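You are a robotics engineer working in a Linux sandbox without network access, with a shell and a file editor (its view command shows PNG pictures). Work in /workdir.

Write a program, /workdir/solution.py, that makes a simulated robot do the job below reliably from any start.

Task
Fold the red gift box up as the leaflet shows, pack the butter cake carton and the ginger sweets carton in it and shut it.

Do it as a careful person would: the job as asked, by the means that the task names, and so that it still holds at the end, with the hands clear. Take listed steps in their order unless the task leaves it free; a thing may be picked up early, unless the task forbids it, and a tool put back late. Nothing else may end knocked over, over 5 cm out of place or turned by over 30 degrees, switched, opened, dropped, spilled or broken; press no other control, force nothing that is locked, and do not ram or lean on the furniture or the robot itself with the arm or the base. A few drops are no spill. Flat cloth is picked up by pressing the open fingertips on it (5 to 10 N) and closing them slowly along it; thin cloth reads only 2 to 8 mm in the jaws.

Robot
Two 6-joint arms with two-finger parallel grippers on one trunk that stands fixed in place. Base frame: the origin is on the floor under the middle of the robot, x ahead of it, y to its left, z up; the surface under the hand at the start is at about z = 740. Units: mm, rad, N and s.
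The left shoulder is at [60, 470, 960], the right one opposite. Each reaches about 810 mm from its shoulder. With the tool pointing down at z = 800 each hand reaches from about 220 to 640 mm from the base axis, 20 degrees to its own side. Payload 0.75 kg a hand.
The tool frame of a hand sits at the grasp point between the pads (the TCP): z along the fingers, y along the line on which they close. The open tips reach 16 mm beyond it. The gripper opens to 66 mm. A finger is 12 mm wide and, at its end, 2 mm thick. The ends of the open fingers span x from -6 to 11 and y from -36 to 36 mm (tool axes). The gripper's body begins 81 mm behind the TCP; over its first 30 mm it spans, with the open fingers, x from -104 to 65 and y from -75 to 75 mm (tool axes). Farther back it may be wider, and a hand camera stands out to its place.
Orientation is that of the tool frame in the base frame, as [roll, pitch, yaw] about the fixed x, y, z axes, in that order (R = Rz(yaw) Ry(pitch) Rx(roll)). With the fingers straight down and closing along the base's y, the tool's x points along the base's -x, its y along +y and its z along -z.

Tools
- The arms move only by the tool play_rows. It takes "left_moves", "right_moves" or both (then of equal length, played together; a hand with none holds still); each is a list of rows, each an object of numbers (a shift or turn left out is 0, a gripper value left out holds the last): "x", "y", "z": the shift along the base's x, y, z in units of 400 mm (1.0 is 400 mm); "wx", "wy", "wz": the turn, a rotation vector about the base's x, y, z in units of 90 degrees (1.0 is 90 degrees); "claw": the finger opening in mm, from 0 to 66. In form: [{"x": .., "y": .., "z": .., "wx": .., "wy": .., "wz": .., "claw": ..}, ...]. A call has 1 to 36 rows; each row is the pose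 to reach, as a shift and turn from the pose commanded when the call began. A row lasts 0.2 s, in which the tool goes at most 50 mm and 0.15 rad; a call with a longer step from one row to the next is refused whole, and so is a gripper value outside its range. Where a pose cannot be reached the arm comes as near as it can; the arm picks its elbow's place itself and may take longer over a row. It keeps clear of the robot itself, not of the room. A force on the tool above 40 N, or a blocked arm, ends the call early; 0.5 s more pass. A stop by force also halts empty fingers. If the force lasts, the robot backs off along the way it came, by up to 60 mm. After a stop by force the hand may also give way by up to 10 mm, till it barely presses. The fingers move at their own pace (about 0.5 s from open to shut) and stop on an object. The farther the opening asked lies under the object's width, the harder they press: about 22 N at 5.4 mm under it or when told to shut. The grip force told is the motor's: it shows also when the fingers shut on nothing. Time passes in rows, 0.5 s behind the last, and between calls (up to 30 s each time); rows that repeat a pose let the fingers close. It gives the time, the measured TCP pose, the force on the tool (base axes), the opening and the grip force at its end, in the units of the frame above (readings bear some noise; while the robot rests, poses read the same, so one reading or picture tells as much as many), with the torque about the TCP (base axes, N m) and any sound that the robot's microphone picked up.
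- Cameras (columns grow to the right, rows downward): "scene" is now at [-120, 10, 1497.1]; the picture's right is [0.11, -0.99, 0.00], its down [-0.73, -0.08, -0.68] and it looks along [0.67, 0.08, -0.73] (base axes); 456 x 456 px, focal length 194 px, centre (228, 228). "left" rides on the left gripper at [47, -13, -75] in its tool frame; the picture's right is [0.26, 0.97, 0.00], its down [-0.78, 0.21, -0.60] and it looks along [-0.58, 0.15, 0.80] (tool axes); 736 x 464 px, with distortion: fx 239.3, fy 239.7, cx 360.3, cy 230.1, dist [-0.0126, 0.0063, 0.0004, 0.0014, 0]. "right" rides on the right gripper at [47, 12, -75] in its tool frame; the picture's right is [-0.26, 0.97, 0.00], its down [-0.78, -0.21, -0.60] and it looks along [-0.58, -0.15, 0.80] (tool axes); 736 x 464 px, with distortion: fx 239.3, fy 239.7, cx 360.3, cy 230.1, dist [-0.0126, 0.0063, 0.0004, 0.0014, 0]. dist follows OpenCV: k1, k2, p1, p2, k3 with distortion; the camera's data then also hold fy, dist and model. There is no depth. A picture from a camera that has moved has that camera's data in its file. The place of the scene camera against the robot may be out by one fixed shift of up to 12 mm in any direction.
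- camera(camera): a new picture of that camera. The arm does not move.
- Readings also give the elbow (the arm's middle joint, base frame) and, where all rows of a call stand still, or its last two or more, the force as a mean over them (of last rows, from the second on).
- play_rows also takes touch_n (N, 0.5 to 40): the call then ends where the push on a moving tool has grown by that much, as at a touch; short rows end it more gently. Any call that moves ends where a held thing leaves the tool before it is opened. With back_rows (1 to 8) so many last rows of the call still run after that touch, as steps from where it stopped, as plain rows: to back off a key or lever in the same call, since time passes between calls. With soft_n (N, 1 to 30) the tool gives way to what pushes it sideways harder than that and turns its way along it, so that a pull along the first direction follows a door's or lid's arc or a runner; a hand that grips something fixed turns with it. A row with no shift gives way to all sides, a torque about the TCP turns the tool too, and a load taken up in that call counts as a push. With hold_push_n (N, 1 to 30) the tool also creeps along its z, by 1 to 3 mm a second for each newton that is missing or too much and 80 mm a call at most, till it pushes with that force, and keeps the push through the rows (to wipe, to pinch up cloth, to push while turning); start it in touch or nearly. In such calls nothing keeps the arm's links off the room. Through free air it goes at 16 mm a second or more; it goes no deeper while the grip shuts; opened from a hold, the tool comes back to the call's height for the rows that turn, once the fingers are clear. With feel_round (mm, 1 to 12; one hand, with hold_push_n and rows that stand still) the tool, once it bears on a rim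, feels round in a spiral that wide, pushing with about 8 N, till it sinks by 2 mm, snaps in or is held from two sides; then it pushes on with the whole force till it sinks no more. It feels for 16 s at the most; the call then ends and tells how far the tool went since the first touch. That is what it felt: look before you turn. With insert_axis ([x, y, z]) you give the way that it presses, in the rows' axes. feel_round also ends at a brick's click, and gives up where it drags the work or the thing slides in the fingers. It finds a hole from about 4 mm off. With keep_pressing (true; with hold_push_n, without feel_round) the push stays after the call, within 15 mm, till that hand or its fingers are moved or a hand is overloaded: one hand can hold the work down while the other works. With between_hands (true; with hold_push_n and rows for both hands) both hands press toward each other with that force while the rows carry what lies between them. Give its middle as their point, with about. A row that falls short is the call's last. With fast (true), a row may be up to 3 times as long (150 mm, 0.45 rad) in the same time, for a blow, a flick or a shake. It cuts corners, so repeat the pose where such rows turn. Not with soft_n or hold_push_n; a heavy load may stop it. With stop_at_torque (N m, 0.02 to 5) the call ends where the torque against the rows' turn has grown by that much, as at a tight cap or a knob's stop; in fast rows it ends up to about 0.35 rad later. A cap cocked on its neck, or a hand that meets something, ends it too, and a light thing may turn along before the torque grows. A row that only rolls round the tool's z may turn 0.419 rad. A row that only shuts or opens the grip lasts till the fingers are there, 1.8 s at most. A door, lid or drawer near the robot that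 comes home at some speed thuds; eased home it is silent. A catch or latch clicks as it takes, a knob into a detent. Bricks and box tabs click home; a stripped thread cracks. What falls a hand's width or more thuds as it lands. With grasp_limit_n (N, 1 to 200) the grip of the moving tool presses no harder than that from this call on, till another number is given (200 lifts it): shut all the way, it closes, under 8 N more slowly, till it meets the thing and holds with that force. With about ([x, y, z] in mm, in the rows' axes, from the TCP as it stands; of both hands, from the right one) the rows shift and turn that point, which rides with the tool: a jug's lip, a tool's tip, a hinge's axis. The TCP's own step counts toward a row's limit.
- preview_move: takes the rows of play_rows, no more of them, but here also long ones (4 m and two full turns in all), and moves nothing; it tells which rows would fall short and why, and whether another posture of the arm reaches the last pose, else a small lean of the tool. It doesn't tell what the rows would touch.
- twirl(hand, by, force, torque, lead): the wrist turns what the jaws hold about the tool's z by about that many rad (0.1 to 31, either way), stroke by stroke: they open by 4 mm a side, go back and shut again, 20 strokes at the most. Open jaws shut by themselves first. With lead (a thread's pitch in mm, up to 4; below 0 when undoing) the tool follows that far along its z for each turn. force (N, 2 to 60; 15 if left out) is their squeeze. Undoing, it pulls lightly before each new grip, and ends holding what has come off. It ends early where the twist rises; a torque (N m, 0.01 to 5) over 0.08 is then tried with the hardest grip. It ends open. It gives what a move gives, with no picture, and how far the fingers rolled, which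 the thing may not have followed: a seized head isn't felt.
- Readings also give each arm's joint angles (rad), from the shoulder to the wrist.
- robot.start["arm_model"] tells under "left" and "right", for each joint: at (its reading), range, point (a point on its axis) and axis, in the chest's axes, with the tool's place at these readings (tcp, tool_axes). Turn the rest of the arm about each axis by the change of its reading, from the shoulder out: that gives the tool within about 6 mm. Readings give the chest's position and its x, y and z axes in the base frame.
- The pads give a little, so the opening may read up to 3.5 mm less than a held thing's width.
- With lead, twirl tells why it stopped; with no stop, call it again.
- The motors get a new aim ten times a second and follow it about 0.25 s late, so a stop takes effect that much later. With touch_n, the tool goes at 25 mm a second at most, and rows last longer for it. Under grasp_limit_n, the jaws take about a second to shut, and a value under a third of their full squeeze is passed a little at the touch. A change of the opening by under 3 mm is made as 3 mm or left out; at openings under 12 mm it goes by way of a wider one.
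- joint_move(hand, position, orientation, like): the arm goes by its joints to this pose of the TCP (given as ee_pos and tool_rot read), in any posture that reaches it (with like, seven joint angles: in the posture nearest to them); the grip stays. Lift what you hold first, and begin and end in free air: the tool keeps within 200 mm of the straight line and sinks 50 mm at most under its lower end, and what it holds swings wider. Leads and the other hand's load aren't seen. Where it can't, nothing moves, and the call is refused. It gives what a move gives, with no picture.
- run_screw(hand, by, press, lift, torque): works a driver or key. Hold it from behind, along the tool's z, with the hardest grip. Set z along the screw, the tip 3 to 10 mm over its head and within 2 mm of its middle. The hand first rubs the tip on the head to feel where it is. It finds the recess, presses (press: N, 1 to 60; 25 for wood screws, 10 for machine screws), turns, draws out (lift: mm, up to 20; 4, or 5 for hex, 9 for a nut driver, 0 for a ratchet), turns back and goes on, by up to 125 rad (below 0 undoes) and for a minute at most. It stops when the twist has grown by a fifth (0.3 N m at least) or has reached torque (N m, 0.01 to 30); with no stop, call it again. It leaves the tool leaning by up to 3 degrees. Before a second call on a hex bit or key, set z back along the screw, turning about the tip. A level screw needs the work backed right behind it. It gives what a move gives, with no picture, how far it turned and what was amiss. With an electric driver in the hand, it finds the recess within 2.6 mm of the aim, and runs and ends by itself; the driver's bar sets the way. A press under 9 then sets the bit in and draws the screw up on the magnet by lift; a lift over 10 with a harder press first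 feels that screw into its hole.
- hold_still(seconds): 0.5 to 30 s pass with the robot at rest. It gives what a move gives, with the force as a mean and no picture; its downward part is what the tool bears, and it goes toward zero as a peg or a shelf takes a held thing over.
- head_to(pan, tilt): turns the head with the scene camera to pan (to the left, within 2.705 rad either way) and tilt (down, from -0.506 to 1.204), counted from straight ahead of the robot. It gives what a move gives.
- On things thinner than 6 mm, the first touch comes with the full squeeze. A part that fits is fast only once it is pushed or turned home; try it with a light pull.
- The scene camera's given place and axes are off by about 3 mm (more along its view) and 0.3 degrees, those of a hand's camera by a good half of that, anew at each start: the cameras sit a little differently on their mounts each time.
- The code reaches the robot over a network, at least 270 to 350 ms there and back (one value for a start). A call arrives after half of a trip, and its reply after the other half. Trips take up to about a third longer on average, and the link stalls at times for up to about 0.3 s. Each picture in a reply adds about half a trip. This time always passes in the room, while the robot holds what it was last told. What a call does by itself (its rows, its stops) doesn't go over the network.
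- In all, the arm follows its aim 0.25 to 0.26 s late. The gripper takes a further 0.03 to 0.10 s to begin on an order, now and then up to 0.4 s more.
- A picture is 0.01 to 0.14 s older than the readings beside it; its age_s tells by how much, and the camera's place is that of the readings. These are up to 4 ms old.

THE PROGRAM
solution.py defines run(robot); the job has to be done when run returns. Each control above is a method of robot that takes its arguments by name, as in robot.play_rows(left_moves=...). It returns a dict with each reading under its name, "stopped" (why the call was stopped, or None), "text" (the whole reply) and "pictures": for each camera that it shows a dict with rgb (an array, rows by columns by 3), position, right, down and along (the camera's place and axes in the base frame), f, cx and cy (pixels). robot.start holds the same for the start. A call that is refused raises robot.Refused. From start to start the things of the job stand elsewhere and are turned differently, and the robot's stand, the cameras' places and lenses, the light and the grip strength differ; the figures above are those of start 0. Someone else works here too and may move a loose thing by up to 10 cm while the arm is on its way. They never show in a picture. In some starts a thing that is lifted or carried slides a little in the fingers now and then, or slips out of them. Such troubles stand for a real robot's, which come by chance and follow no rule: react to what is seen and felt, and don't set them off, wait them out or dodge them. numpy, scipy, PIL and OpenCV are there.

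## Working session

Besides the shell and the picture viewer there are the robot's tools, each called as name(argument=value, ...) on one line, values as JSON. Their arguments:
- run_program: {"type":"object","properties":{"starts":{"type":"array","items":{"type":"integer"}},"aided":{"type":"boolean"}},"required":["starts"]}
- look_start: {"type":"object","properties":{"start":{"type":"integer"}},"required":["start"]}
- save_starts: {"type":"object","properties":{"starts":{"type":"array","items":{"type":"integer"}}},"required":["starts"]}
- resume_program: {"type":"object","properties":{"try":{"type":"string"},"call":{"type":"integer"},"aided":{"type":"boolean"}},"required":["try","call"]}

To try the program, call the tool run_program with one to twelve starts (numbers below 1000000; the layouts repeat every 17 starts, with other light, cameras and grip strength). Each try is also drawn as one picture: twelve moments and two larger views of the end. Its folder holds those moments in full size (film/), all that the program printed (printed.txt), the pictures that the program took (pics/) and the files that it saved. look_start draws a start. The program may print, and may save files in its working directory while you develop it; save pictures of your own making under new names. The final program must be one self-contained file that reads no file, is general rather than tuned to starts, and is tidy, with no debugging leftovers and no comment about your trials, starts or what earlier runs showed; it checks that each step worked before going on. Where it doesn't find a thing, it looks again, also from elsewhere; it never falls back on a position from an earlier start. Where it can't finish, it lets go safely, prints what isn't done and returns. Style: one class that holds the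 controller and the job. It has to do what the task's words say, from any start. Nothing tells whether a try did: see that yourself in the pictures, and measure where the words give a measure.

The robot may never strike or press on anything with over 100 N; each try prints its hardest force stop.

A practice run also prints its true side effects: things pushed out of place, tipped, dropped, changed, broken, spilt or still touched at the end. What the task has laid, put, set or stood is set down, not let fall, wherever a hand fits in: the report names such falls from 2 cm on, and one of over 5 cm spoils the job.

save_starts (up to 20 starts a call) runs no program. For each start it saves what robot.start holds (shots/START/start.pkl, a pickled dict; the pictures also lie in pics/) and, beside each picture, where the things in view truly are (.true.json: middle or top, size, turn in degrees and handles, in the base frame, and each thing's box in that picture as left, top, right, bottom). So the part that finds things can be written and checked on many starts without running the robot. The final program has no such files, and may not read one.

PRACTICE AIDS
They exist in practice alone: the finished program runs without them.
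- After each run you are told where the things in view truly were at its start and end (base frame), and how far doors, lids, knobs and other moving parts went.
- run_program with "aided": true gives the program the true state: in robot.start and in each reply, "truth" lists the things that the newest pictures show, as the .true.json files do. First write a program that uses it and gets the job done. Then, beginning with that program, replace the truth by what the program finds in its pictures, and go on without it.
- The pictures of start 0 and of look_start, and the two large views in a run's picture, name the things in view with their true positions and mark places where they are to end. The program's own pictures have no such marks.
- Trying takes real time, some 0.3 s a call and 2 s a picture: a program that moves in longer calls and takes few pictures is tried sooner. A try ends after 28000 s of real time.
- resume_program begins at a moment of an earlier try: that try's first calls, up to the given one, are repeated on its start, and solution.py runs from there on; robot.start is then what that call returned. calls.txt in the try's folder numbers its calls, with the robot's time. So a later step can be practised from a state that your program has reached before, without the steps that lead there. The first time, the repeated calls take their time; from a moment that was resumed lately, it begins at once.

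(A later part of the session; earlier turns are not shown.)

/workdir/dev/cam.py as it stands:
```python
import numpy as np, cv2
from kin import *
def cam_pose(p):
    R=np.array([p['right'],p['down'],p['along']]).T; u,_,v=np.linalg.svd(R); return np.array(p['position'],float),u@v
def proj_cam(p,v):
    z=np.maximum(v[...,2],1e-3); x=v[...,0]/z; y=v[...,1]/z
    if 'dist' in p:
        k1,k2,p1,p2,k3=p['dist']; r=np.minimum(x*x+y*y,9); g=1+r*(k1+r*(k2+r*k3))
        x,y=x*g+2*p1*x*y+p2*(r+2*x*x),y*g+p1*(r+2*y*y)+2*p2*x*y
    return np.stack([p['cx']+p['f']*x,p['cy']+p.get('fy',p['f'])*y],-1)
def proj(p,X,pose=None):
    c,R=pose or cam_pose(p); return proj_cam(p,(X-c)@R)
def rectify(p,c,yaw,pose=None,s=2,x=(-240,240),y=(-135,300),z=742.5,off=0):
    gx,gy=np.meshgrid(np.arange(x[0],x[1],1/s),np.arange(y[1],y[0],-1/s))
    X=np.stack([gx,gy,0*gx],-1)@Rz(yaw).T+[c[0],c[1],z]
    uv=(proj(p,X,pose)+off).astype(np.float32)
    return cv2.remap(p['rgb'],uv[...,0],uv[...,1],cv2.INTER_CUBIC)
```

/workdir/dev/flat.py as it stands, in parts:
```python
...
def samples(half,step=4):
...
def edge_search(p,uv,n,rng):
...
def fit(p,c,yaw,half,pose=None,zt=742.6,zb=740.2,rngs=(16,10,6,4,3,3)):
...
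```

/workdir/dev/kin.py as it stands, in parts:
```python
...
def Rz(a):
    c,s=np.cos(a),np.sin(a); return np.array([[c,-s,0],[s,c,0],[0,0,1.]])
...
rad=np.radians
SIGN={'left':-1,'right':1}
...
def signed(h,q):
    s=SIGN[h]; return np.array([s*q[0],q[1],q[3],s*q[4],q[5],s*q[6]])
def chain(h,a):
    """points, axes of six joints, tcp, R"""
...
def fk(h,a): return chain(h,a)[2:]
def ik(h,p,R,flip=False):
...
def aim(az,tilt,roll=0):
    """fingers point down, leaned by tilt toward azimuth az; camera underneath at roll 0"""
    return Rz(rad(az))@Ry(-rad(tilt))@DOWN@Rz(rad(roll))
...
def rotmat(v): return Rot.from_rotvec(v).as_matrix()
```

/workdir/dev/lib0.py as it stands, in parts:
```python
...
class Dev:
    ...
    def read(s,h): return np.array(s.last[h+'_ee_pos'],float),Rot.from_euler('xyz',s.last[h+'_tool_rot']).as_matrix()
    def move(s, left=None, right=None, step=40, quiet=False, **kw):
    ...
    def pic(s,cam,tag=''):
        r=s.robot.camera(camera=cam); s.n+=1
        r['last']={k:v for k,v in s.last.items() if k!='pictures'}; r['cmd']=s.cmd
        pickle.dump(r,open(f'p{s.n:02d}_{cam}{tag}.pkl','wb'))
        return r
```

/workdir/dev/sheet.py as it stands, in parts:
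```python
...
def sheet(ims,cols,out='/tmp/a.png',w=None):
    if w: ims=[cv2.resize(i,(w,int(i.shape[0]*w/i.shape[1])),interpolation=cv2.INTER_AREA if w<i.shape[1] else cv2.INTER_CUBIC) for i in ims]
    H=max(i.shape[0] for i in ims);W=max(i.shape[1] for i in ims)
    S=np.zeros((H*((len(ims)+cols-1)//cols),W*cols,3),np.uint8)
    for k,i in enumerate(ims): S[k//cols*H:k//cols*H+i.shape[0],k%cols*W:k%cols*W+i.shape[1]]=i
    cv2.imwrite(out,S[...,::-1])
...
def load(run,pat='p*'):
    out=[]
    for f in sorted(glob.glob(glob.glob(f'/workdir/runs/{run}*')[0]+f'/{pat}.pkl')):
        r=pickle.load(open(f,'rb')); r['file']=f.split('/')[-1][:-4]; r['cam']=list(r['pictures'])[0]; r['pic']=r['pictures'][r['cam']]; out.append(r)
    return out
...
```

View /tmp/a.png

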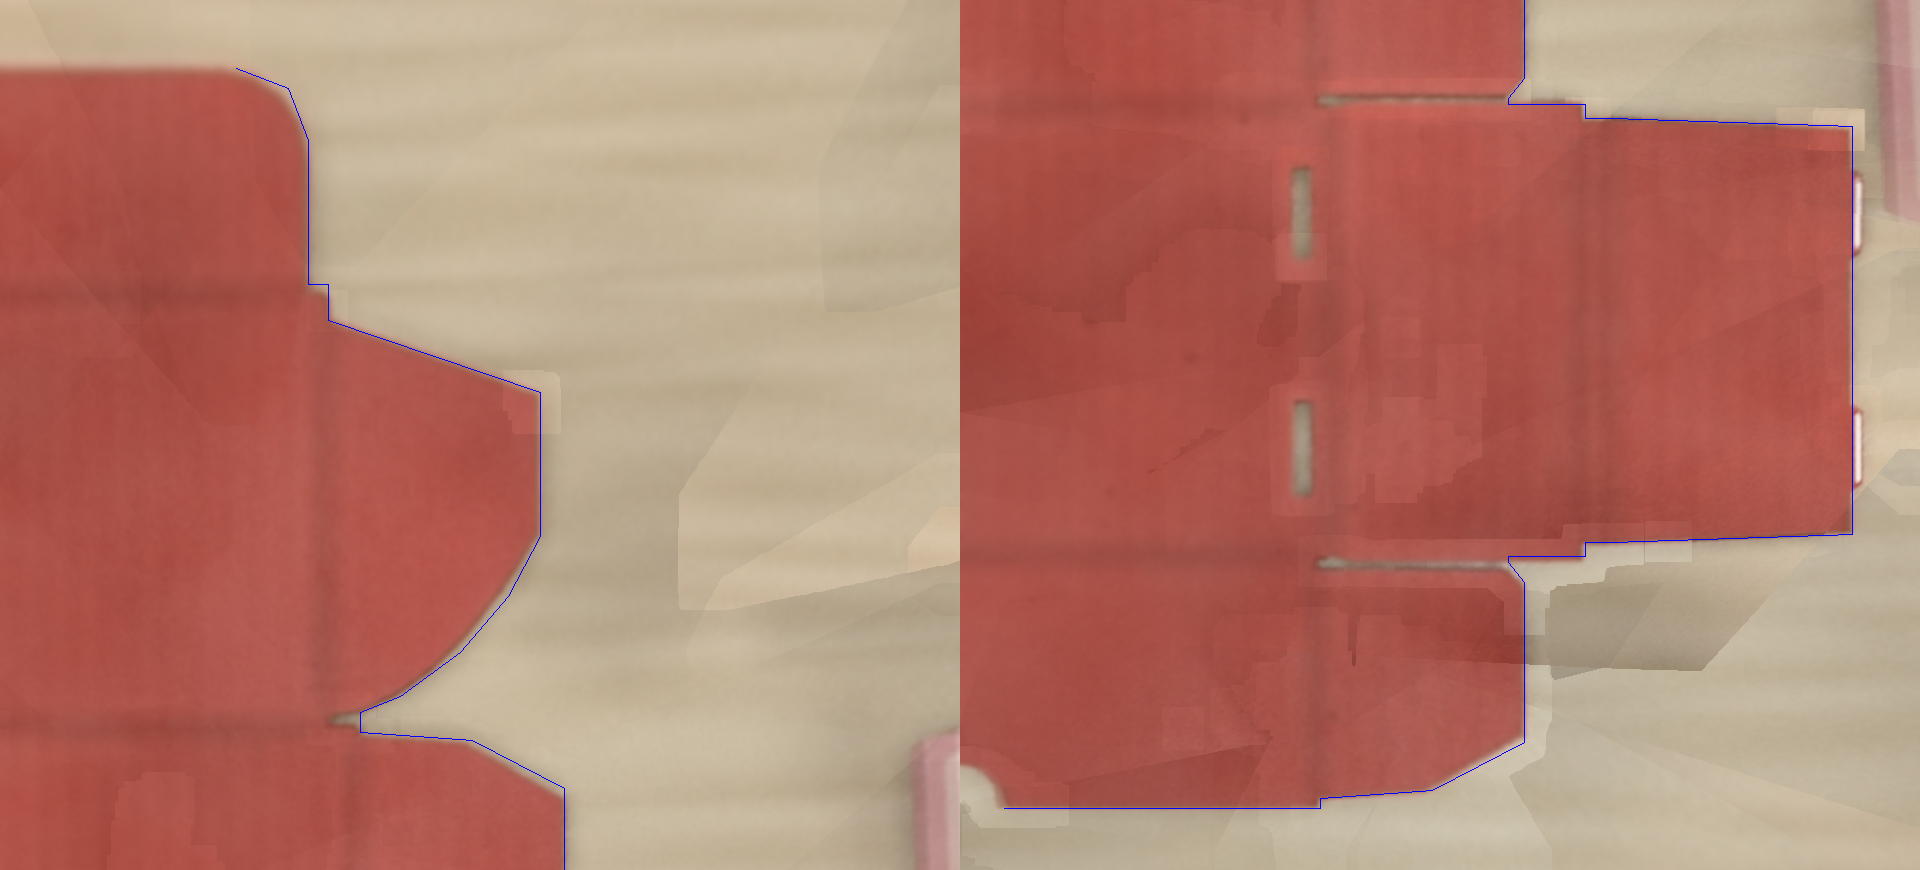

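```bash
cd /workdir/dev; cat > ba.py <<'E'
from flat import *
np.set_printoptions(suppress=True,linewidth=200,precision=2)
L=load('004')[1:-1]
half=[(11,-119.5),(90,-119.5),(90,-117),(118,-115),(141,-102),(141,-63),(137,-58),(137,-56.5),(156.3,-56.5),(156.3,-53),(163,-53),(223.5,-51),(223.5,51),(163,53),(156.3,53),(156.3,56.5),(137,56.5),(137,58),(141,63),(141,102),(118,115),(90,117),(90,123),(100,127),(115,138),(127,152),(135,167),(135,202.5),(82,221),(82,229.6),(77,229.6),(77,267),(72,280),(59,285.5)]
c=[339,1.3];yaw=rad(-92.1)
out=[]
for r in L:
    pose,i=fit(r['pic'],c,yaw,half); h=r['cam']
    T=Rot.from_euler('xyz',r['last'][h+'_tool_rot']).as_matrix(); t=np.array(r['last'][h+'_ee_pos'])
    c0,R0=cam_pose(r['pic']); D=pose[1]@R0.T; tt=pose[0]+D@(t-c0)
    a=ik(h,t,T); b=ik(h,tt,D@T); ac=ik(h,*r['cmd'][h])
    print(r['file'][:5],i['px'].std().round(2),'dp',(tt-t).round(1),'q',np.degrees(a).round(0),'dq',np.degrees(b-a).round(1),'lag',np.degrees(a-ac).round(1))
E
python3 ba.py
```

```text
p02_l 0.57 dp [ 1.  -0.6  0.3] q [-57.  48.  55.   1.  72. -30.] dq [-0.6  0.4 -0.7  2.1  0.5 -2. ] lag [ 0.4 -1.6  3.1 -0.7 -1.7  0.6]
p03_l 0.65 dp [-1.7 -0.5 -0.3] q [-49.  13. 120. -41.  21.  -3.] dq [-0.7 -0.  -0.3  3.8  0.1 -4. ] lag [ 0.   0.9  0.4 -1.2  0.3  1. ]
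p04_l 0.51 dp [-3.3  0.1 -2.5] q [-48.  28.  87. -23.  34. -42.] dq [-0.8 -0.2  0.6  2.8 -0.7 -2.6] lag [-0.1 -0.8  1.4 -0.1 -0.8  0.4]
p05_l 0.58 dp [-1.4 -1.2  0.7] q [-37.  35.  64.  -4.  72. -28.] dq [-1.  -0.1  0.1  2.3 -0.  -2.3] lag [ 0.1 -1.   1.6 -0.5 -0.7 -0.1]
p06_l 0.63 dp [-0.6 -3.1  2.3] q [-50.  39.  71.  -2.  68.   9.] dq [-1.1  0.6 -1.7  2.4  1.6 -3. ] lag [ 0.6 -1.   0.7 -1.4 -0.1  0.6]
p07_l 0.45 dp [-1.3 -2.6  0.8] q [-63.  18.  98.  13.  39. -46.] dq [-1.   0.4 -0.7  2.5  0.9 -2.7] lag [ 0.4  1.1  0.5 -1.1 -0.4  1.5]
p08_l 0.51 dp [-2.2 -0.6 -0.2] q [-47.  35.  62.  -4.  63. -72.] dq [-1.  -0.2  0.2  2.5  0.  -2.3] lag [-0.4 -0.7  1.1  1.  -0.6 -0.5]
p09_l 0.54 dp [-3.1 -2.5  2. ] q [-47.   8. 120. -11.  26.   4.] dq [-1.5 -0.2 -0.5  4.7  0.8 -5.3] lag [ 0.4  0.8  0.  -2.4  0.8  2.5]
p10_l 0.41 dp [-0.3 -2.3  0.8] q [-52.  21.  80.  -2.  74.  34.] dq [-1.1  0.4 -0.8  2.2  0.6 -2.6] lag [ 0.6 -0.4  0.2 -1.3  0.7  0.5]
p11_l 0.43 dp [-1.2 -0.8  0.4] q [-57.  42.  58.   9.  61.  93.] dq [-0.7  0.1 -0.1  1.8  0.3 -1.9] lag [ 0.3  0.8 -1.8 -1.   3.5  0.5]
p12_l 0.55 dp [ 1.5 -2.4  1.4] q [-61.  27.  83.   4.  64. 107.] dq [-0.6  0.7 -1.5  1.6  1.2 -1.7] lag [ 0.3  2.9 -2.3 -0.5  3.1  0.3]
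p13_l 0.65 dp [-0.2  1.4 -0.5] q [-56.  49.  52.  -2.  71. 135.] dq [-0.4 -0.3  0.7  1.5 -0.4 -1.7] lag [-0.2  1.1 -2.2  0.3  3.4 -0.4]
p14_l 0.49 dp [-0.2  0.4  1.2] q [-71.  40.  67.  12.  55.  54.] dq [-0.4 -0.1  0.1  1.6  0.2 -1.5] lag [ 0.6  2.5 -1.3 -2.1  1.9  2.3]
p15_l 0.57 dp [-1.3  1.6 -1.4] q [-42.  43.  57.  -9.  69.  -0.] dq [-0.5 -0.9  1.9  1.7 -1.6 -1.5] lag [ 0.1 -0.5  1.1 -0.6 -0.2  0.5]
p16_r 0.55 dp [-4.2  6.7  2.4] q [62. 47. 45.  0. 77. 76.] dq [ 0.7 -1.   1.7 -0.1 -2.8  0.3] lag [ 0.1 -1.   1.8 -0.7 -0.9 -0.1]
p17_r 0.75 dp [-1.8  8.9  0.7] q [41. 44. 61.  0. 72. 71.] dq [ 0.9 -0.2  0.3 -0.4 -1.7  0.9] lag [ 0.3  0.7  1.  -0.4 -0.6  0.4]
p18_r 0.66 dp [-7.2 10.7  2.2] q [ 69.  19. 114. -30.  24.  69.] dq [ 1.3  0.3 -0.5 -1.6 -1.1  2.4] lag [-0.2  0.9  0.2  0.3 -0.3 -0.7]
p19_r 0.51 dp [-3.   9.5 -0.5] q [54. 31. 82. -0. 72. 59.] dq [ 1.1 -0.   0.  -0.2 -1.7  0.8] lag [ 0.3 -1.1  1.1 -0.1 -0.5 -0.1]
p20_r 0.72 dp [0.6 5.3 4.1] q [ 29.  15. 102.  19.  40.  58.] dq [ 0.6 -0.4  0.3  0.3 -1.5  0. ] lag [ 0.6  1.1 -0.3 -1.3  0.1  1.5]
p21_r 0.36 dp [-6.7 11.1  2.9] q [ 71.  22. 100. -33.  34. 100.] dq [ 1.1  0.5 -0.9 -0.9 -0.7  1.4] lag [-0.1 -1.   1.3 -0.7 -0.4  0.6]
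p22_r 0.54 dp [-2.6  6.9  3.5] q [ 64.  44.  60.  -3.  62. 113.] dq [ 0.5 -0.5  0.6 -0.  -2.1  0.1] lag [ 0.6 -0.4  0.5 -1.4  0.4  0.7]
p23_r 0.45 dp [-2.2  7.1  1.7] q [ 63.  40.  66.  -2.  69. 112.] dq [ 0.5 -0.4  0.5  0.1 -2.1  0. ] lag [ 0.6  1.7 -0.1 -1.4  0.1  0.7]
p24_r 0.92 dp [-2.6  9.1  1.6] q [39. 37. 78.  5. 59. 39.] dq [ 1.1 -0.3  0.4 -0.5 -1.7  1.1] lag [ 0.1 -0.3  0.7  0.1 -0.3  0.1]
p25_r 0.41 dp [-4.1  5.4  2.3] q [61. 36. 73.  3. 51. -6.] dq [ 0.6 -0.6  1.2  0.1 -2.4 -0. ] lag [-0.5 -0.5  0.7  1.4  0.5 -1. ]
p26_r 0.4 dp [-3.7  3.  -0.4] q [ 62.  36.  55.   2.  92. -75.] dq [ 0.4 -1.6  2.7  0.2 -3.2  0.2] lag [-0.6  1.8 -3.1  1.   3.5 -0.1]
p27_r 0.55 dp [-3.9  3.7  2.1] q [ 70.  51.  57. -17.  54. -84.] dq [ 0.3 -1.2  2.4 -0.3 -3.2  0.9] lag [-0.4  0.7 -2.2  2.1  3.8 -2.1]
p28_r 0.3 dp [-4.2  8.1  3.7] q [ 63.  14. 109. -29.  30. -13.] dq [ 0.6  0.  -0.5  0.7 -0.7 -0.6] lag [-0.7  1.2 -1.2  5.6  1.1 -6. ]
p29_r 0.4 dp [-5.1  6.5  1.4] q [62. 25. 85. -6. 55. -9.] dq [ 0.8 -0.5  1.  -0.2 -2.3  0.6] lag [-0.4 -0.7  0.5  1.8  0.3 -2.1]
```

```bash
cd /workdir/dev; cat > /tmp/he.py <<'E'
import sys; sys.path.insert(0,'/workdir/dev')
from cam import *; from sheet import *
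np.set_printoptions(suppress=True,linewidth=200,precision=2)
ims=[]
for h in('left','right'):
  P=[];Q=[];G=[]
  for s in range(17):
    d=pickle.load(open(f'../shots/{s}/start.pkl','rb')); p=d['pictures'][h]
    c,R=cam_pose(p);T=Rot.from_euler('xyz',d[h+'_tool_rot']).as_matrix()
    P.append(T.T@(c-d[h+'_ee_pos']));Q.append(T.T@R)
    if s<8: ims.append(cv2.resize(gam(p['rgb'][130:230,240:480]),None,fx=2,fy=2,interpolation=cv2.INTER_CUBIC))
  M=Rot.from_matrix(Q).mean()
  print(h,np.mean(P,0),np.std(P,0),np.degrees((Rot.from_matrix(Q)*M.inv()).as_rotvec()).std(0),M.as_matrix().T.round(4).tolist())
  print(np.array(P)[:8].T)
for i in ims:
    for x in (86,406): cv2.line(i,(x,0),(x,200),(0,255,255),1)
    for y in (42,124): cv2.line(i,(0,y),(500,y),(0,255,255),1)
sheet(ims,4)
E
python3 /tmp/he.py
```

```text
left [ 46.48 -11.97 -75.26] [0.14 0.19 0.2 ] [0.06 0.04 0.06] [[0.2556, 0.9668, 0.0001], [-0.7756, 0.2052, -0.5969], [-0.5771, 0.1525, 0.8023]]
[[ 46.49  46.41  46.67  46.37  46.48  46.41  46.46  46.9 ]
 [-11.85 -12.07 -12.11 -11.75 -11.83 -12.5  -11.88 -12.18]
 [-75.17 -75.51 -75.25 -75.13 -75.34 -75.73 -75.26 -74.91]]
right [ 47.9   11.26 -76.18] [0.1  0.21 0.17] [0.05 0.04 0.06] [[-0.2562, 0.9666, 0.0], [-0.7755, -0.2055, -0.5969], [-0.577, -0.1529, 0.8023]]
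[[ 47.95  47.97  47.82  47.77  47.87  47.79  47.8   47.99]
 [ 10.96  11.17  11.16  11.39  11.07  11.48  11.3   11.4 ]
 [-76.31 -75.99 -76.1  -76.26 -76.4  -76.   -75.89 -76.11]]
```

View /tmp/a.png

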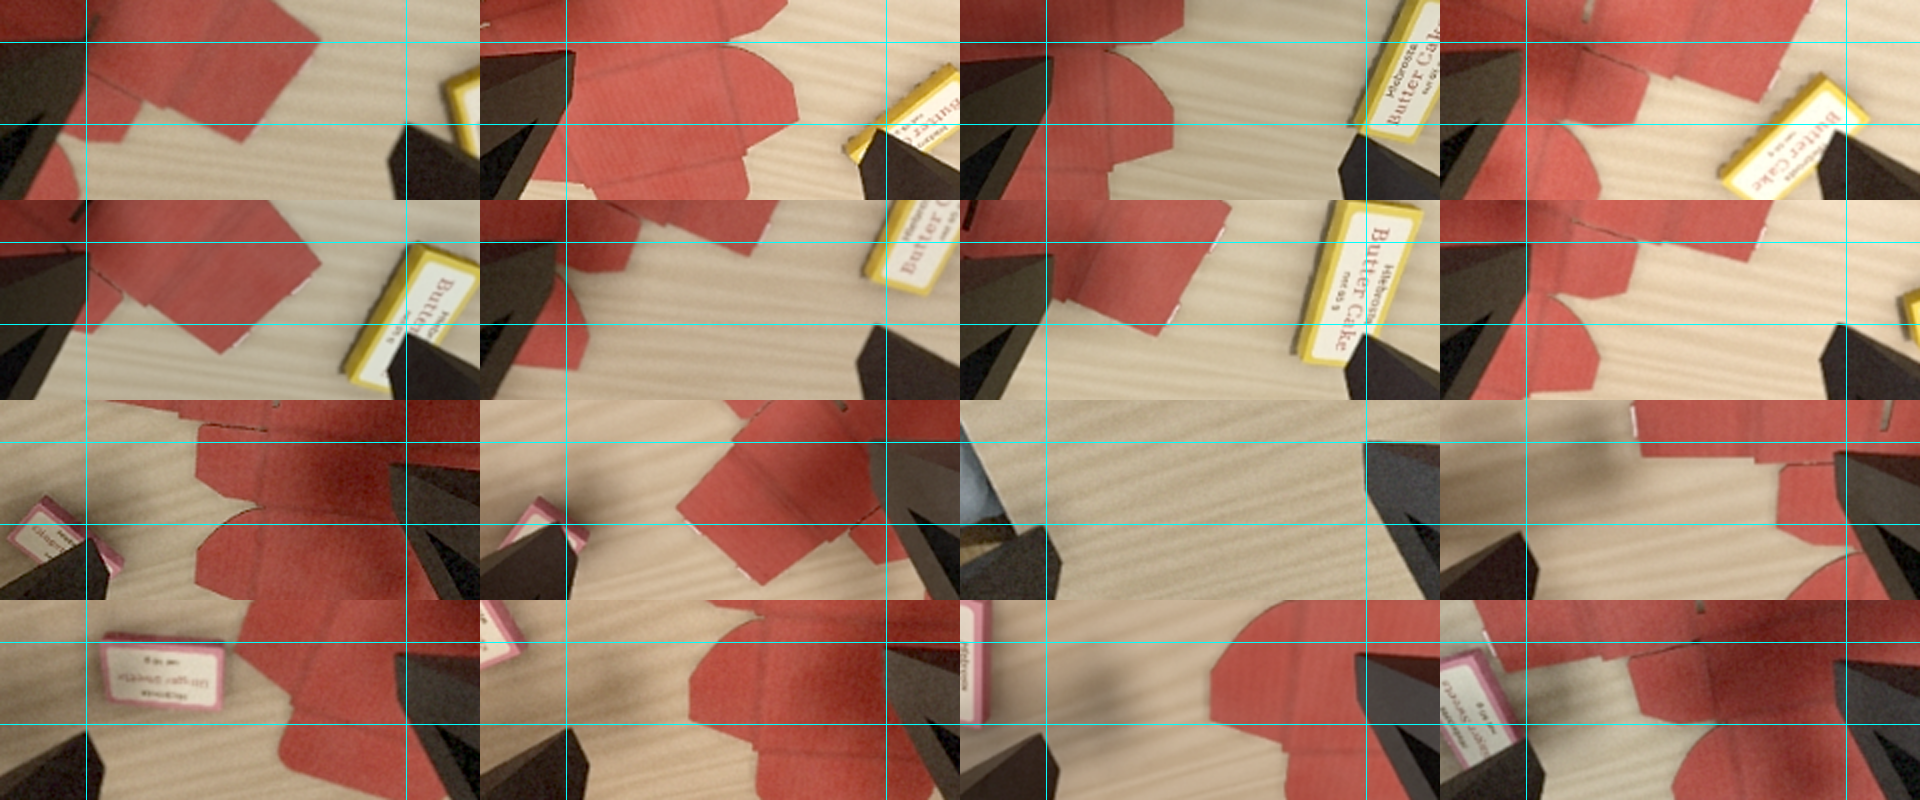

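```bash
cd /workdir/dev; cat > ba2.py <<'E'
from flat import *
from scipy.optimize import least_squares
np.set_printoptions(suppress=True,linewidth=200,precision=2)
L=load('004')[1:-1]
half=[(11,-119.5),(90,-119.5),(90,-117),(118,-115),(141,-102),(141,-63),(137,-58),(137,-56.5),(156.3,-56.5),(156.3,-53),(163,-53),(223.5,-51),(223.5,51),(163,53),(156.3,53),(156.3,56.5),(137,56.5),(137,58),(141,63),(141,102),(118,115),(90,117),(90,123),(100,127),(115,138),(127,152),(135,167),(135,202.5),(82,221),(82,229.6),(77,229.6),(77,267),(72,280),(59,285.5)]
c=[339,1.3];yaw=rad(-92.1);B=Rz(yaw)
pts,nr,seg=samples(half); nh=len(half)
P=np.array(half+[(-x,y) for x,y in half[::-1]],float); frac=np.linalg.norm(pts-P[seg],axis=1)/np.linalg.norm(P[seg+1]-P[seg],axis=1)
obs=[]
for r in L:
    p=r['pic'];(cc,R),i=fit(p,c,yaw,half); h=r['cam']
    X=np.c_[pts,0*pts[:,0]]@B.T+[c[0],c[1],742.6]; N=np.c_[nr,0*nr[:,0]]@B.T; T=np.cross([0,0,1],N); low=((cc-X)*N).sum(1)>0; X[low,2]=740.2
    uv=proj(p,X,(cc,R)); tt=proj(p,X+T,(cc,R))-uv; n=np.c_[tt[:,1],-tt[:,0]]; n/=np.linalg.norm(n,axis=1)[:,None]+1e-9
    n*=np.sign(((proj(p,X+N,(cc,R))-uv)*n).sum(1))[:,None]
    off,good=edge_search(p,np.where(i['good'][:,None],uv,0),n,3); g=good&i['good']
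    Tt=Rot.from_euler('xyz',r['last'][h+'_tool_rot']).as_matrix(); t=np.array(r['last'][h+'_ee_pos']); a=ik(h,t,Tt); c0,R0=cam_pose(p)
    obs.append(dict(h=h,p=p,g=g,low=low[g],tgt=(uv+n*off[:,None])[g],n=n[g],a=a,lag=a-ik(h,*r['cmd'][h]),he=(Tt.T@(c0-t),Tt.T@R0)))
def grav(h,a):
    Pp,A,p,R=chain(h,a); m=[(0.8,(Pp[1]+2*Pp[2])/3,1),(0.7,(Pp[2]+Pp[3])/2,2),(0.85,Pp[3]+R@[-15,0,85],5)]
    return np.array([sum(A[j]@np.cross(q-Pp[j],[0,0,-9.81e-3*w]) for w,q,l in m if l>=j) for j in range(6)])
def unpack(x): return x[:24].reshape(2,12),x[24:30],x[30:36],x[36:42],x[42:42+2*nh].reshape(-1,2),x[42+2*nh:].reshape(-1,6)
def tool(x,k,noise=1):
    arm,kl,kg,misc,dv,nz=unpack(x);o=obs[k];q=arm[int(o['h']=='right')]
    return fk(o['h'],o['a']+rad(q[:6]+kl*np.tanh(o['lag']/0.005)+kg*o.setdefault('G',grav(o['h'],o['a']))+noise*nz[k])),q
def one(x,k):
    arm,kl,kg,misc,dv,nz=unpack(x);o=obs[k]
    H=np.array(half)+dv;P=np.r_[H,H[::-1]*[-1,1]]; s=seg[o['g']];f=frac[o['g'],None];q2=P[s]*(1-f)+P[s+1]*f
    X=np.c_[q2,np.where(o['low'],0,2.6+misc[0])]@Rz(yaw+rad(misc[4])).T+[c[0],c[1],740]
    (t,T),q=tool(x,k)
    uv=proj(o['p'],X,(t+T@(o['he'][0]+q[6:9]),T@rotmat(rad(q[9:]))@o['he'][1]))+misc[1:3]
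    return ((uv-o['tgt'])*o['n']).sum(1)+misc[3]
sig=np.r_[np.tile([2]*6+[1.5]*3+[.2]*3,2),[.3]*6,[.5]*6,[1,.5,.5,1,.2,1],[1.0]*(2*nh),[.08]*(6*len(obs))]
for v,j in ((0,1),(1,1),(7,1),(8,1),(15,1),(16,1)): sig[42+2*v+j]=.1
x=np.zeros(len(sig))
for it in range(5):
    Hh=np.diag(1/sig**2);g=x/sig**2;rr=[]
    for k in range(len(obs)):
        idx=list(range(42+2*nh))+list(range(42+2*nh+6*k,48+2*nh+6*k)); r=one(x,k);J=np.zeros((len(r),len(x)))
        for j in idx:
            y=x.copy();y[j]+=1e-3;J[:,j]=(one(y,k)-r)/1e-3
        w=1/(1+(r/.5)**2)/.5**2; Hh+=J.T@(J*w[:,None]);g+=J.T@(w*r);rr.append(r)
    x-=np.linalg.solve(Hh,g)
print(np.median(abs(np.concatenate(rr)))*1.48)
arm,kl,kg,misc,dv,nz=unpack(x)
print(arm,'\nlag',kl,'grav',kg,'misc',misc,'noise',nz.std(0)); print((np.array(half)+dv).round(1).tolist())
E=np.array([tool(x,k)[0][0]-tool(x,k,0)[0][0] for k in range(len(obs))]);print(E.T.round(1))
E
python3 ba2.py
```

```text
0.1670816146292412
[[-0.59  0.41 -0.9   1.81 -0.12 -1.96 -0.63 -0.94 -3.03 -0.16  0.   -0.01]
 [ 0.55 -0.22 -0.7   0.11 -1.42  0.14  1.69  1.06  1.03 -0.1  -0.08 -0.01]] 
lag [ 0.02  0.02 -0.01  0.02 -0.05  0.03] grav [ 0.   -0.02  0.26 -0.15 -0.14 -0.08] misc [ 0.76 -0.25 -0.36  0.11  0.05  0.  ] noise [0.06 0.04 0.05 0.04 0.06 0.05]
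[[10.9, -119.4], [89.9, -119.5], [90.0, -117.5], [117.2, -115.7], [141.9, -101.7], [142.0, -62.9], [137.0, -58.0], [137.0, -56.7], [156.3, -56.7], [156.3, -53.0], [163.0, -54.0], [223.8, -51.1], [223.0, 49.9], [163.0, 52.8], [156.3, 53.0], [156.3, 56.8], [137.0, 56.8], [137.0, 58.0], [141.6, 63.0], [141.6, 100.3], [116.7, 114.3], [89.9, 116.0], [90.1, 122.7], [100.3, 126.5], [114.5, 138.1], [126.1, 153.1], [135.0, 167.2], [135.0, 201.7], [81.9, 220.3], [82.2, 229.6], [76.8, 229.6], [76.7, 266.8], [70.4, 277.5], [59.4, 283.0]]
[[ 0.5 -0.   0.2 -0.9 -0.3  0.4 -0.5 -0.  -0.4  0.4  0.2  0.2  1.2 -0.4  1.  -0.7 -0.5 -0.3 -0.8 -0.2  0.9  0.6 -1.3  0.1  0.4  0.2 -0.  -0.1]
 [ 0.2  0.1  0.1 -0.9 -0.1  0.2 -0.4  0.1 -0.4  0.3  0.3  0.2  0.5 -0.5 -0.1 -0.5  1.2  0.5 -0.4  0.7 -0.4  0.2 -0.2  0.  -0.2 -0.3  0.3  0.6]
 [ 0.  -0.4  0.4  0.6  0.1 -0.2  0.4 -0.5 -0.  -0.  -0.3  0.4 -0.4  0.4 -0.5 -0.8  0.5 -0.5  0.1  1.  -0.4 -0.2 -1.   0.   0.3  0.1  0.9  0.2]]
```

```bash
cd /workdir; cat > dev/e3.py <<'E'
def run(robot):
    d=Dev(robot)
    q=dict(quiet=True)
    d.move(left=([560,330,850],aim(-20,-10),66),right=([520,-280,850],aim(0,-10),66),**q)
    for w in (66,44,22,0):
        d.move(left=(*d.cmd['left'],w),right=(*d.cmd['right'],w),**q); d.last=robot.hold_still(seconds=1)
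        d.pic('left',f'_w{w}'); d.pic('right',f'_w{w}')
    d.move(right=([350,-60,900],aim(90,70),66),left=([350,90,820],aim(0,0),0),**q)
    for az,w in ((0,0),(-90,0),(-90,66),(-180,66)):
        d.move(left=([350,90,820],aim(az,0),w),**q); d.last=robot.hold_still(seconds=1); d.pic('right',f'_side')
    d.move(right=([350,-10,840],aim(90,70),66),**q)
    for az,w in ((-180,0),(-90,0),(-90,30),(0,0)):
        d.move(left=([350,40,840],aim(az,0),w),**q); d.last=robot.hold_still(seconds=1); d.pic('right',f'_side')
E
cat dev/kin.py dev/lib0.py dev/e3.py > solution.py
```

```text
(no output)
```

run_program(starts=[7], aided=true)

```text
start 7: the program ran to its end; ended at 59 s after 43 calls; force stops 0; side effects: none; picture: runs/005_start7/film.png
truly, at the start (base frame, mm): red gift box middle [339.0, 1.0, 741.0], turned -92.0 degrees; butter cake carton middle [371.0, 411.0, 750.0], turned -48.0 degrees; red gift box inside top [343.0, 1.0, 743.0], turned -92.0 degrees; ginger sweets carton middle [403.0, -257.0, 749.0], turned -180.0 degrees; red gift box right outer wall middle [334.0, -124.0, 741.0], turned to -0.0 degrees (shut 90.0, open 0.0); red gift box right wall top middle [333.0, -158.0, 741.0], turned to 0.0 degrees (shut 90.0, open 0.0); red gift box right back ear middle [421.0, -117.0, 741.0], turned to 0.0 degrees (shut 90.0, open 0.0); red gift box right front ear middle [248.0, -110.0, 741.0], turned to -0.0 degrees (shut 90.0, open 0.0); red gift box right inner wall middle [331.0, -193.0, 741.0], turned to 0.0 degrees (shut 90.0, open 0.0); red gift box back wall middle [427.0, -2.0, 741.0], turned to -0.0 degrees (shut 90.0, open 0.0); red gift box front wall middle [251.0, 5.0, 741.0], turned to 0.0 degrees (shut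 90.0, open 0.0); red gift box left outer wall middle [344.0, 126.0, 741.0], turned to -0.0 degrees (shut 90.0, open 0.0); red gift box left wall top middle [345.0, 161.0, 741.0], turned to 0.0 degrees (shut 90.0, open 0.0); red gift box left inner wall middle [346.0, 195.0, 741.0], turned to 0.0 degrees (shut 90.0, open 0.0); red gift box left front ear middle [257.0, 120.0, 741.0], turned to -0.0 degrees (shut 90.0, open 0.0); red gift box right lid wing middle [510.0, -111.0, 741.0], turned to 0.0 degrees (shut 90.0, open 0.0)
truly, at the end (base frame, mm): red gift box middle [339.0, 1.0, 741.0], turned -92.0 degrees; butter cake carton middle [371.0, 411.0, 750.0], turned -48.0 degrees; red gift box inside top [343.0, 1.0, 743.0], turned -92.0 degrees; ginger sweets carton middle [403.0, -257.0, 749.0], turned -180.0 degrees; red gift box left outer wall middle [344.0, 126.0, 741.0], turned to -0.0 degrees (shut 90.0, open 0.0); red gift box back wall middle [427.0, -2.0, 741.0], turned to -0.0 degrees (shut 90.0, open 0.0); red gift box front wall middle [251.0, 5.0, 741.0], turned to 0.0 degrees (shut 90.0, open 0.0); red gift box left back ear middle [430.0, 113.0, 741.0], turned to 0.0 degrees (shut 90.0, open 0.0); red gift box left wall top middle [345.0, 161.0, 741.0], turned to 0.0 degrees (shut 90.0, open 0.0); red gift box left front ear middle [257.0, 120.0, 741.0], turned to -0.0 degrees (shut 90.0, open 0.0); red gift box right outer wall middle [334.0, -124.0, 741.0], turned to -0.0 degrees (shut 90.0, open 0.0); red gift box right front ear middle [248.0, -110.0, 741.0], turned to -0.0 degrees (shut 90.0, open 0.0); red gift box left inner wall middle [346.0, 195.0, 741.0], turned to 0.0 degrees (shut 90.0, open 0.0); red gift box right wall top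 middle [333.0, -158.0, 741.0], turned to 0.0 degrees (shut 90.0, open 0.0); red gift box lid middle [513.0, -5.0, 741.0], turned to -0.0 degrees (shut 90.0, open 0.0); red gift box left lid wing middle [518.0, 100.0, 741.0], turned to 0.0 degrees (shut 90.0, open 0.0)
truly, parts that move: red gift box right outer wall turns from 90 (shut) to 0 (open) degrees: -0 at the start, -0 to -0 on the way, -0 at the end; red gift box right wall top turns from 90 (shut) to 0 (open) degrees: 0 at the start, 0 to 0 on the way, 0 at the end; red gift box right back ear turns from 90 (shut) to 0 (open) degrees: 0 at the start, 0 to 0 on the way, 0 at the end; red gift box right front ear turns from 90 (shut) to 0 (open) degrees: -0 at the start, -0 to -0 on the way, -0 at the end; red gift box right inner wall turns from 90 (shut) to 0 (open) degrees: 0 at the start, 0 to 0 on the way, 0 at the end; red gift box back wall turns from 90 (shut) to 0 (open) degrees: -0 at the start, -0 to -0 on the way, -0 at the end; red gift box front wall turns from 90 (shut) to 0 (open) degrees: 0 at the start, 0 to 0 on the way, 0 at the end; red gift box left outer wall turns from 90 (shut) to 0 (open) degrees: -0 at the start, -0 to -0 on the way, -0 at the end
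```

```bash
cd /workdir/dev; cat > cal7.py <<'E'
CAL={'left':np.array([-0.59,0.41,-0.9,1.81,-0.12,-1.96,-0.63,-0.94,-3.03,-0.16,0.,-0.01]),'right':np.array([0.55,-0.22,-0.7,0.11,-1.42,0.14,1.69,1.06,1.03,-0.1,-0.08,-0.01])}
KG=np.array([0,-0.02,0.26,-0.15,-0.14,-0.08])
def grav(h,a):
    Pp,A,p,R=chain(h,a); m=[(0.8,(Pp[1]+2*Pp[2])/3,1),(0.7,(Pp[2]+Pp[3])/2,2),(0.85,Pp[3]+R@[-15,0,85],5)]
    return np.array([sum(A[j]@np.cross(q-Pp[j],[0,0,-9.81e-3*w]) for w,q,l in m if l>=j) for j in range(6)])
def true_tool(h,last):
    a=ik(h,np.array(last[h+'_ee_pos']),Rot.from_euler('xyz',last[h+'_tool_rot']).as_matrix())
    return fk(h,a+rad(CAL[h][:6]+KG*grav(h,a)))
E
cat > /tmp/side.py <<'E'
import sys; sys.path.insert(0,'/workdir/dev')
from cam import *; from sheet import *
exec(open('cal7.py').read())
ims=[]
for k,r in enumerate(load('005','*side')):
    p=r['pic'];l=r['last'];t,T=true_tool('right',l);c0,R0=cam_pose(p);Tt=Rot.from_euler('xyz',l['right_tool_rot']).as_matrix();q=CAL['right']
    pose=(t+T@(Tt.T@(c0-l['right_ee_pos'])+q[6:9]),T@rotmat(rad(q[9:]))@Tt.T@R0)
    t,T=true_tool('left',l); ax=int(abs(T[0,1])>abs(T[0,0]))
    s,W,z0=(1.9,125,-210) if k<4 else (4.3,55,-80)
    g,z=np.meshgrid(np.arange(-W,W,1/s),np.arange(z0,30,1/s))
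    uv=(proj(p,t+g[...,None]*T[:,ax]+z[...,None]*T[:,2],pose)-.3).astype(np.float32)
    i=gam(cv2.remap(p['rgb'],uv[...,0],uv[...,1],cv2.INTER_CUBIC),.5); o=i.copy(); st=20 if k<4 else 10
    for a in range(-220,220,st):
        col=(255,255,0) if a==0 else (0,255,255)
        cv2.line(o,(int((a+W)*s),0),(int((a+W)*s),999),col,1);cv2.line(o,(0,int((a-z0)*s)),(999,int((a-z0)*s)),col,1)
    i=cv2.addWeighted(i,.7,o,.3,0); cv2.putText(i,'xy'[ax]+str((T.T@(pose[0]-t)).round()),(5,20),0,.6,(255,255,0),2); ims.append(i)
sheet(ims,4)
E
python3 /tmp/side.py
```

```text
(no output)
```

View /tmp/a.png

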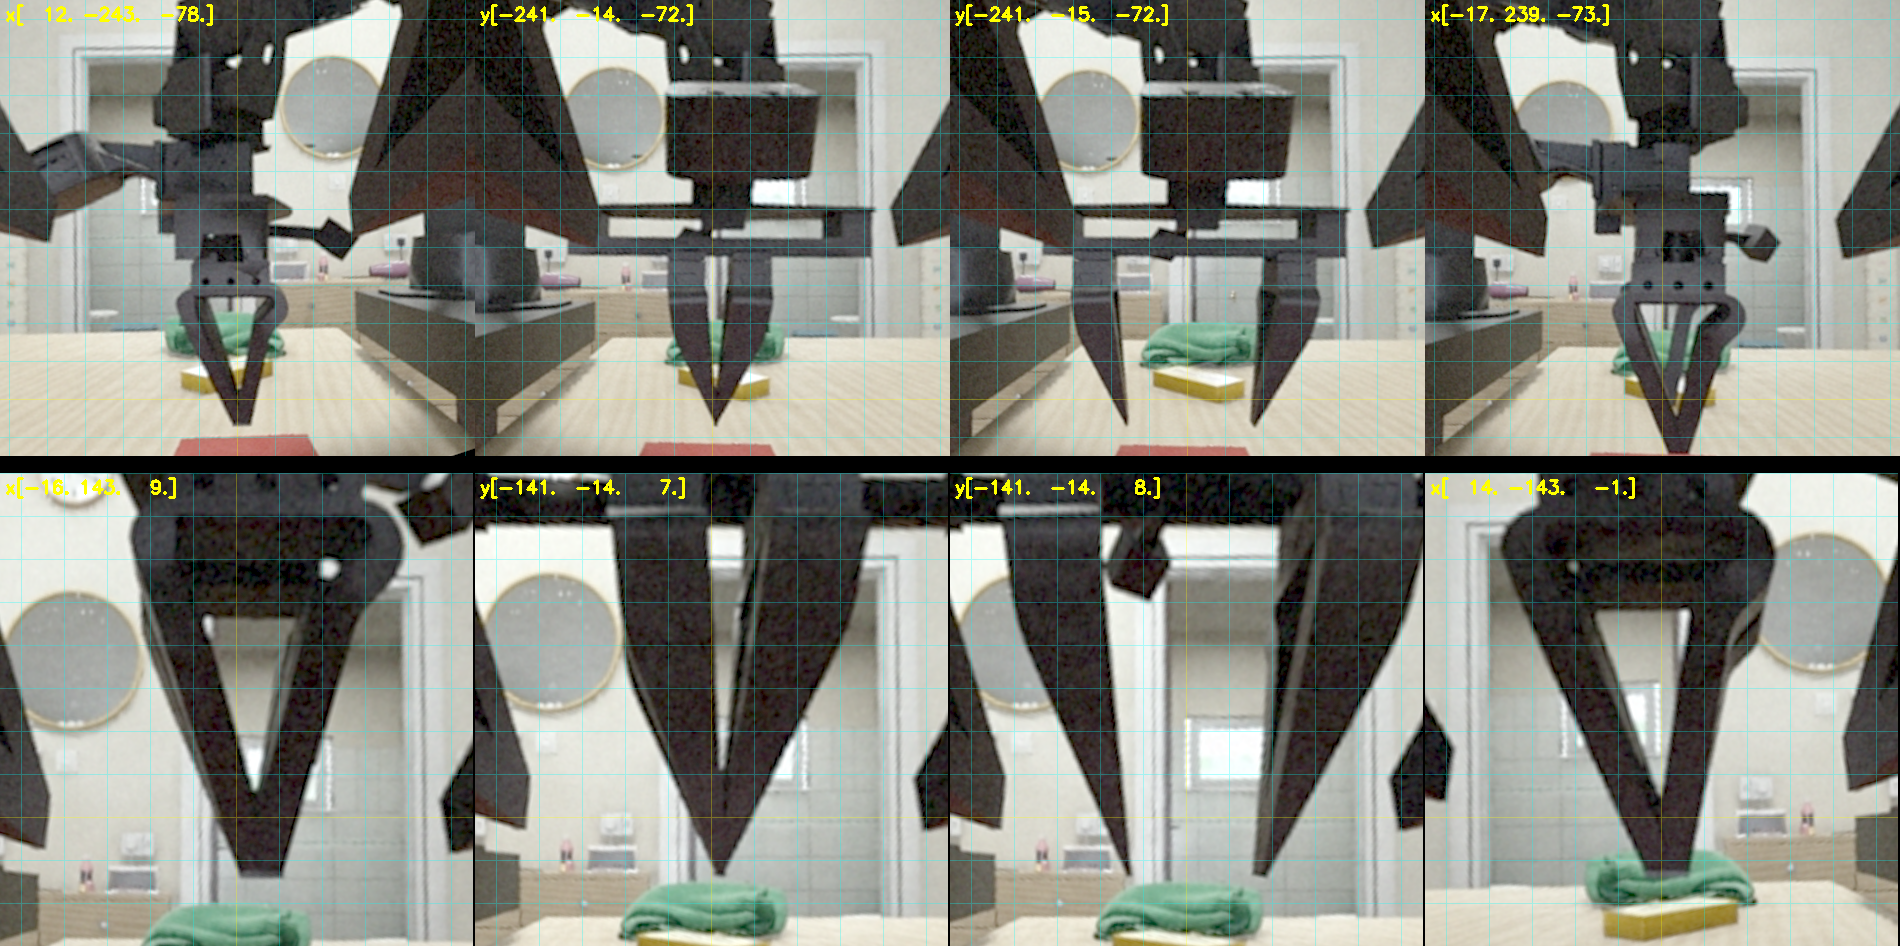

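```bash
cd /workdir; cat > dev/e4.py <<'E'
def run(robot):
    d=Dev(robot); out=[]
    H=('left','right')
    for P,t in (([370,130,880],10),([330,120,860],45)):
        a0={h:ik(h,np.array(P)*[1,-SIGN[h],1],aim(SIGN[h]*70,t)) for h in H}
        for o in (-4,0,.5,1,1.5,2,3,4,4,3.5,3,2.5,2,1.5,1,0,-2,-4,-4,-3.5,-3,-2.5,-2,-1,0):
            d.move(**{h:fk(h,a0[h]+rad(o)) for h in H},quiet=True)
            out.append([o]+[np.degrees(signed(h,d.last[h+'_joint angles'])-a0[h])-o for h in H]+[d.read('left')[0]-d.cmd['left'][0],d.last['left_contact_force']])
    pickle.dump(out,open('out.pkl','wb'))
E
cat dev/kin.py dev/lib0.py dev/e4.py > solution.py
```

```text
(no output)
```

run_program(starts=[7], aided=true)

```text
start 7: the program ran to its end; ended at 56 s after 50 calls; force stops 0; side effects: none; picture: runs/006_start7/film.png
truly, at the start (base frame, mm): red gift box middle [339.0, 1.0, 741.0], turned -92.0 degrees; butter cake carton middle [371.0, 411.0, 750.0], turned -48.0 degrees; red gift box inside top [343.0, 1.0, 743.0], turned -92.0 degrees; ginger sweets carton middle [403.0, -257.0, 749.0], turned -180.0 degrees; red gift box right outer wall middle [334.0, -124.0, 741.0], turned to -0.0 degrees (shut 90.0, open 0.0); red gift box right wall top middle [333.0, -158.0, 741.0], turned to 0.0 degrees (shut 90.0, open 0.0); red gift box right back ear middle [421.0, -117.0, 741.0], turned to 0.0 degrees (shut 90.0, open 0.0); red gift box right front ear middle [248.0, -110.0, 741.0], turned to -0.0 degrees (shut 90.0, open 0.0); red gift box right inner wall middle [331.0, -193.0, 741.0], turned to 0.0 degrees (shut 90.0, open 0.0); red gift box back wall middle [427.0, -2.0, 741.0], turned to -0.0 degrees (shut 90.0, open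 0.0); red gift box front wall middle [251.0, 5.0, 741.0], turned to 0.0 degrees (shut 90.0, open 0.0); red gift box left outer wall middle [344.0, 126.0, 741.0], turned to -0.0 degrees (shut 90.0, open 0.0); red gift box left wall top middle [345.0, 161.0, 741.0], turned to 0.0 degrees (shut 90.0, open 0.0); red gift box left inner wall middle [346.0, 195.0, 741.0], turned to 0.0 degrees (shut 90.0, open 0.0); red gift box left front ear middle [257.0, 120.0, 741.0], turned to -0.0 degrees (shut 90.0, open 0.0); red gift box right lid wing middle [510.0, -111.0, 741.0], turned to 0.0 degrees (shut 90.0, open 0.0)
truly, at the end (base frame, mm): red gift box middle [339.0, 1.0, 741.0], turned -92.0 degrees; butter cake carton middle [371.0, 411.0, 750.0], turned -48.0 degrees; red gift box inside top [343.0, 1.0, 743.0], turned -92.0 degrees; ginger sweets carton middle [403.0, -257.0, 749.0], turned -180.0 degrees; red gift box left outer wall middle [344.0, 126.0, 741.0], turned to -0.0 degrees (shut 90.0, open 0.0); red gift box right outer wall middle [334.0, -124.0, 741.0], turned to -0.0 degrees (shut 90.0, open 0.0); red gift box left wall top middle [345.0, 161.0, 741.0], turned to 0.0 degrees (shut 90.0, open 0.0); red gift box right wall top middle [333.0, -158.0, 741.0], turned to 0.0 degrees (shut 90.0, open 0.0); red gift box left front ear middle [257.0, 120.0, 741.0], turned to -0.0 degrees (shut 90.0, open 0.0); red gift box left inner wall middle [346.0, 195.0, 741.0], turned to 0.0 degrees (shut 90.0, open 0.0); red gift box right inner wall middle [331.0, -193.0, 741.0], turned to 0.0 degrees (shut 90.0, open 0.0); red gift box right front ear middle [248.0, -110.0, 741.0], turned to -0.0 degrees (shut 90.0, open 0.0); red gift box right back ear middle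 [421.0, -117.0, 741.0], turned to 0.0 degrees (shut 90.0, open 0.0); red gift box left back ear middle [430.0, 113.0, 741.0], turned to 0.0 degrees (shut 90.0, open 0.0); red gift box front wall middle [251.0, 5.0, 741.0], turned to 0.0 degrees (shut 90.0, open 0.0); red gift box back wall middle [427.0, -2.0, 741.0], turned to -0.0 degrees (shut 90.0, open 0.0)
truly, parts that move: red gift box right outer wall turns from 90 (shut) to 0 (open) degrees: -0 at the start, -0 to -0 on the way, -0 at the end; red gift box right wall top turns from 90 (shut) to 0 (open) degrees: 0 at the start, 0 to 0 on the way, 0 at the end; red gift box right back ear turns from 90 (shut) to 0 (open) degrees: 0 at the start, 0 to 0 on the way, 0 at the end; red gift box right front ear turns from 90 (shut) to 0 (open) degrees: -0 at the start, -0 to -0 on the way, -0 at the end; red gift box right inner wall turns from 90 (shut) to 0 (open) degrees: 0 at the start, 0 to 0 on the way, 0 at the end; red gift box back wall turns from 90 (shut) to 0 (open) degrees: -0 at the start, -0 to -0 on the way, -0 at the end; red gift box front wall turns from 90 (shut) to 0 (open) degrees: 0 at the start, 0 to 0 on the way, 0 at the end; red gift box left outer wall turns from 90 (shut) to 0 (open) degrees: -0 at the start, -0 to -0 on the way, -0 at the end
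```

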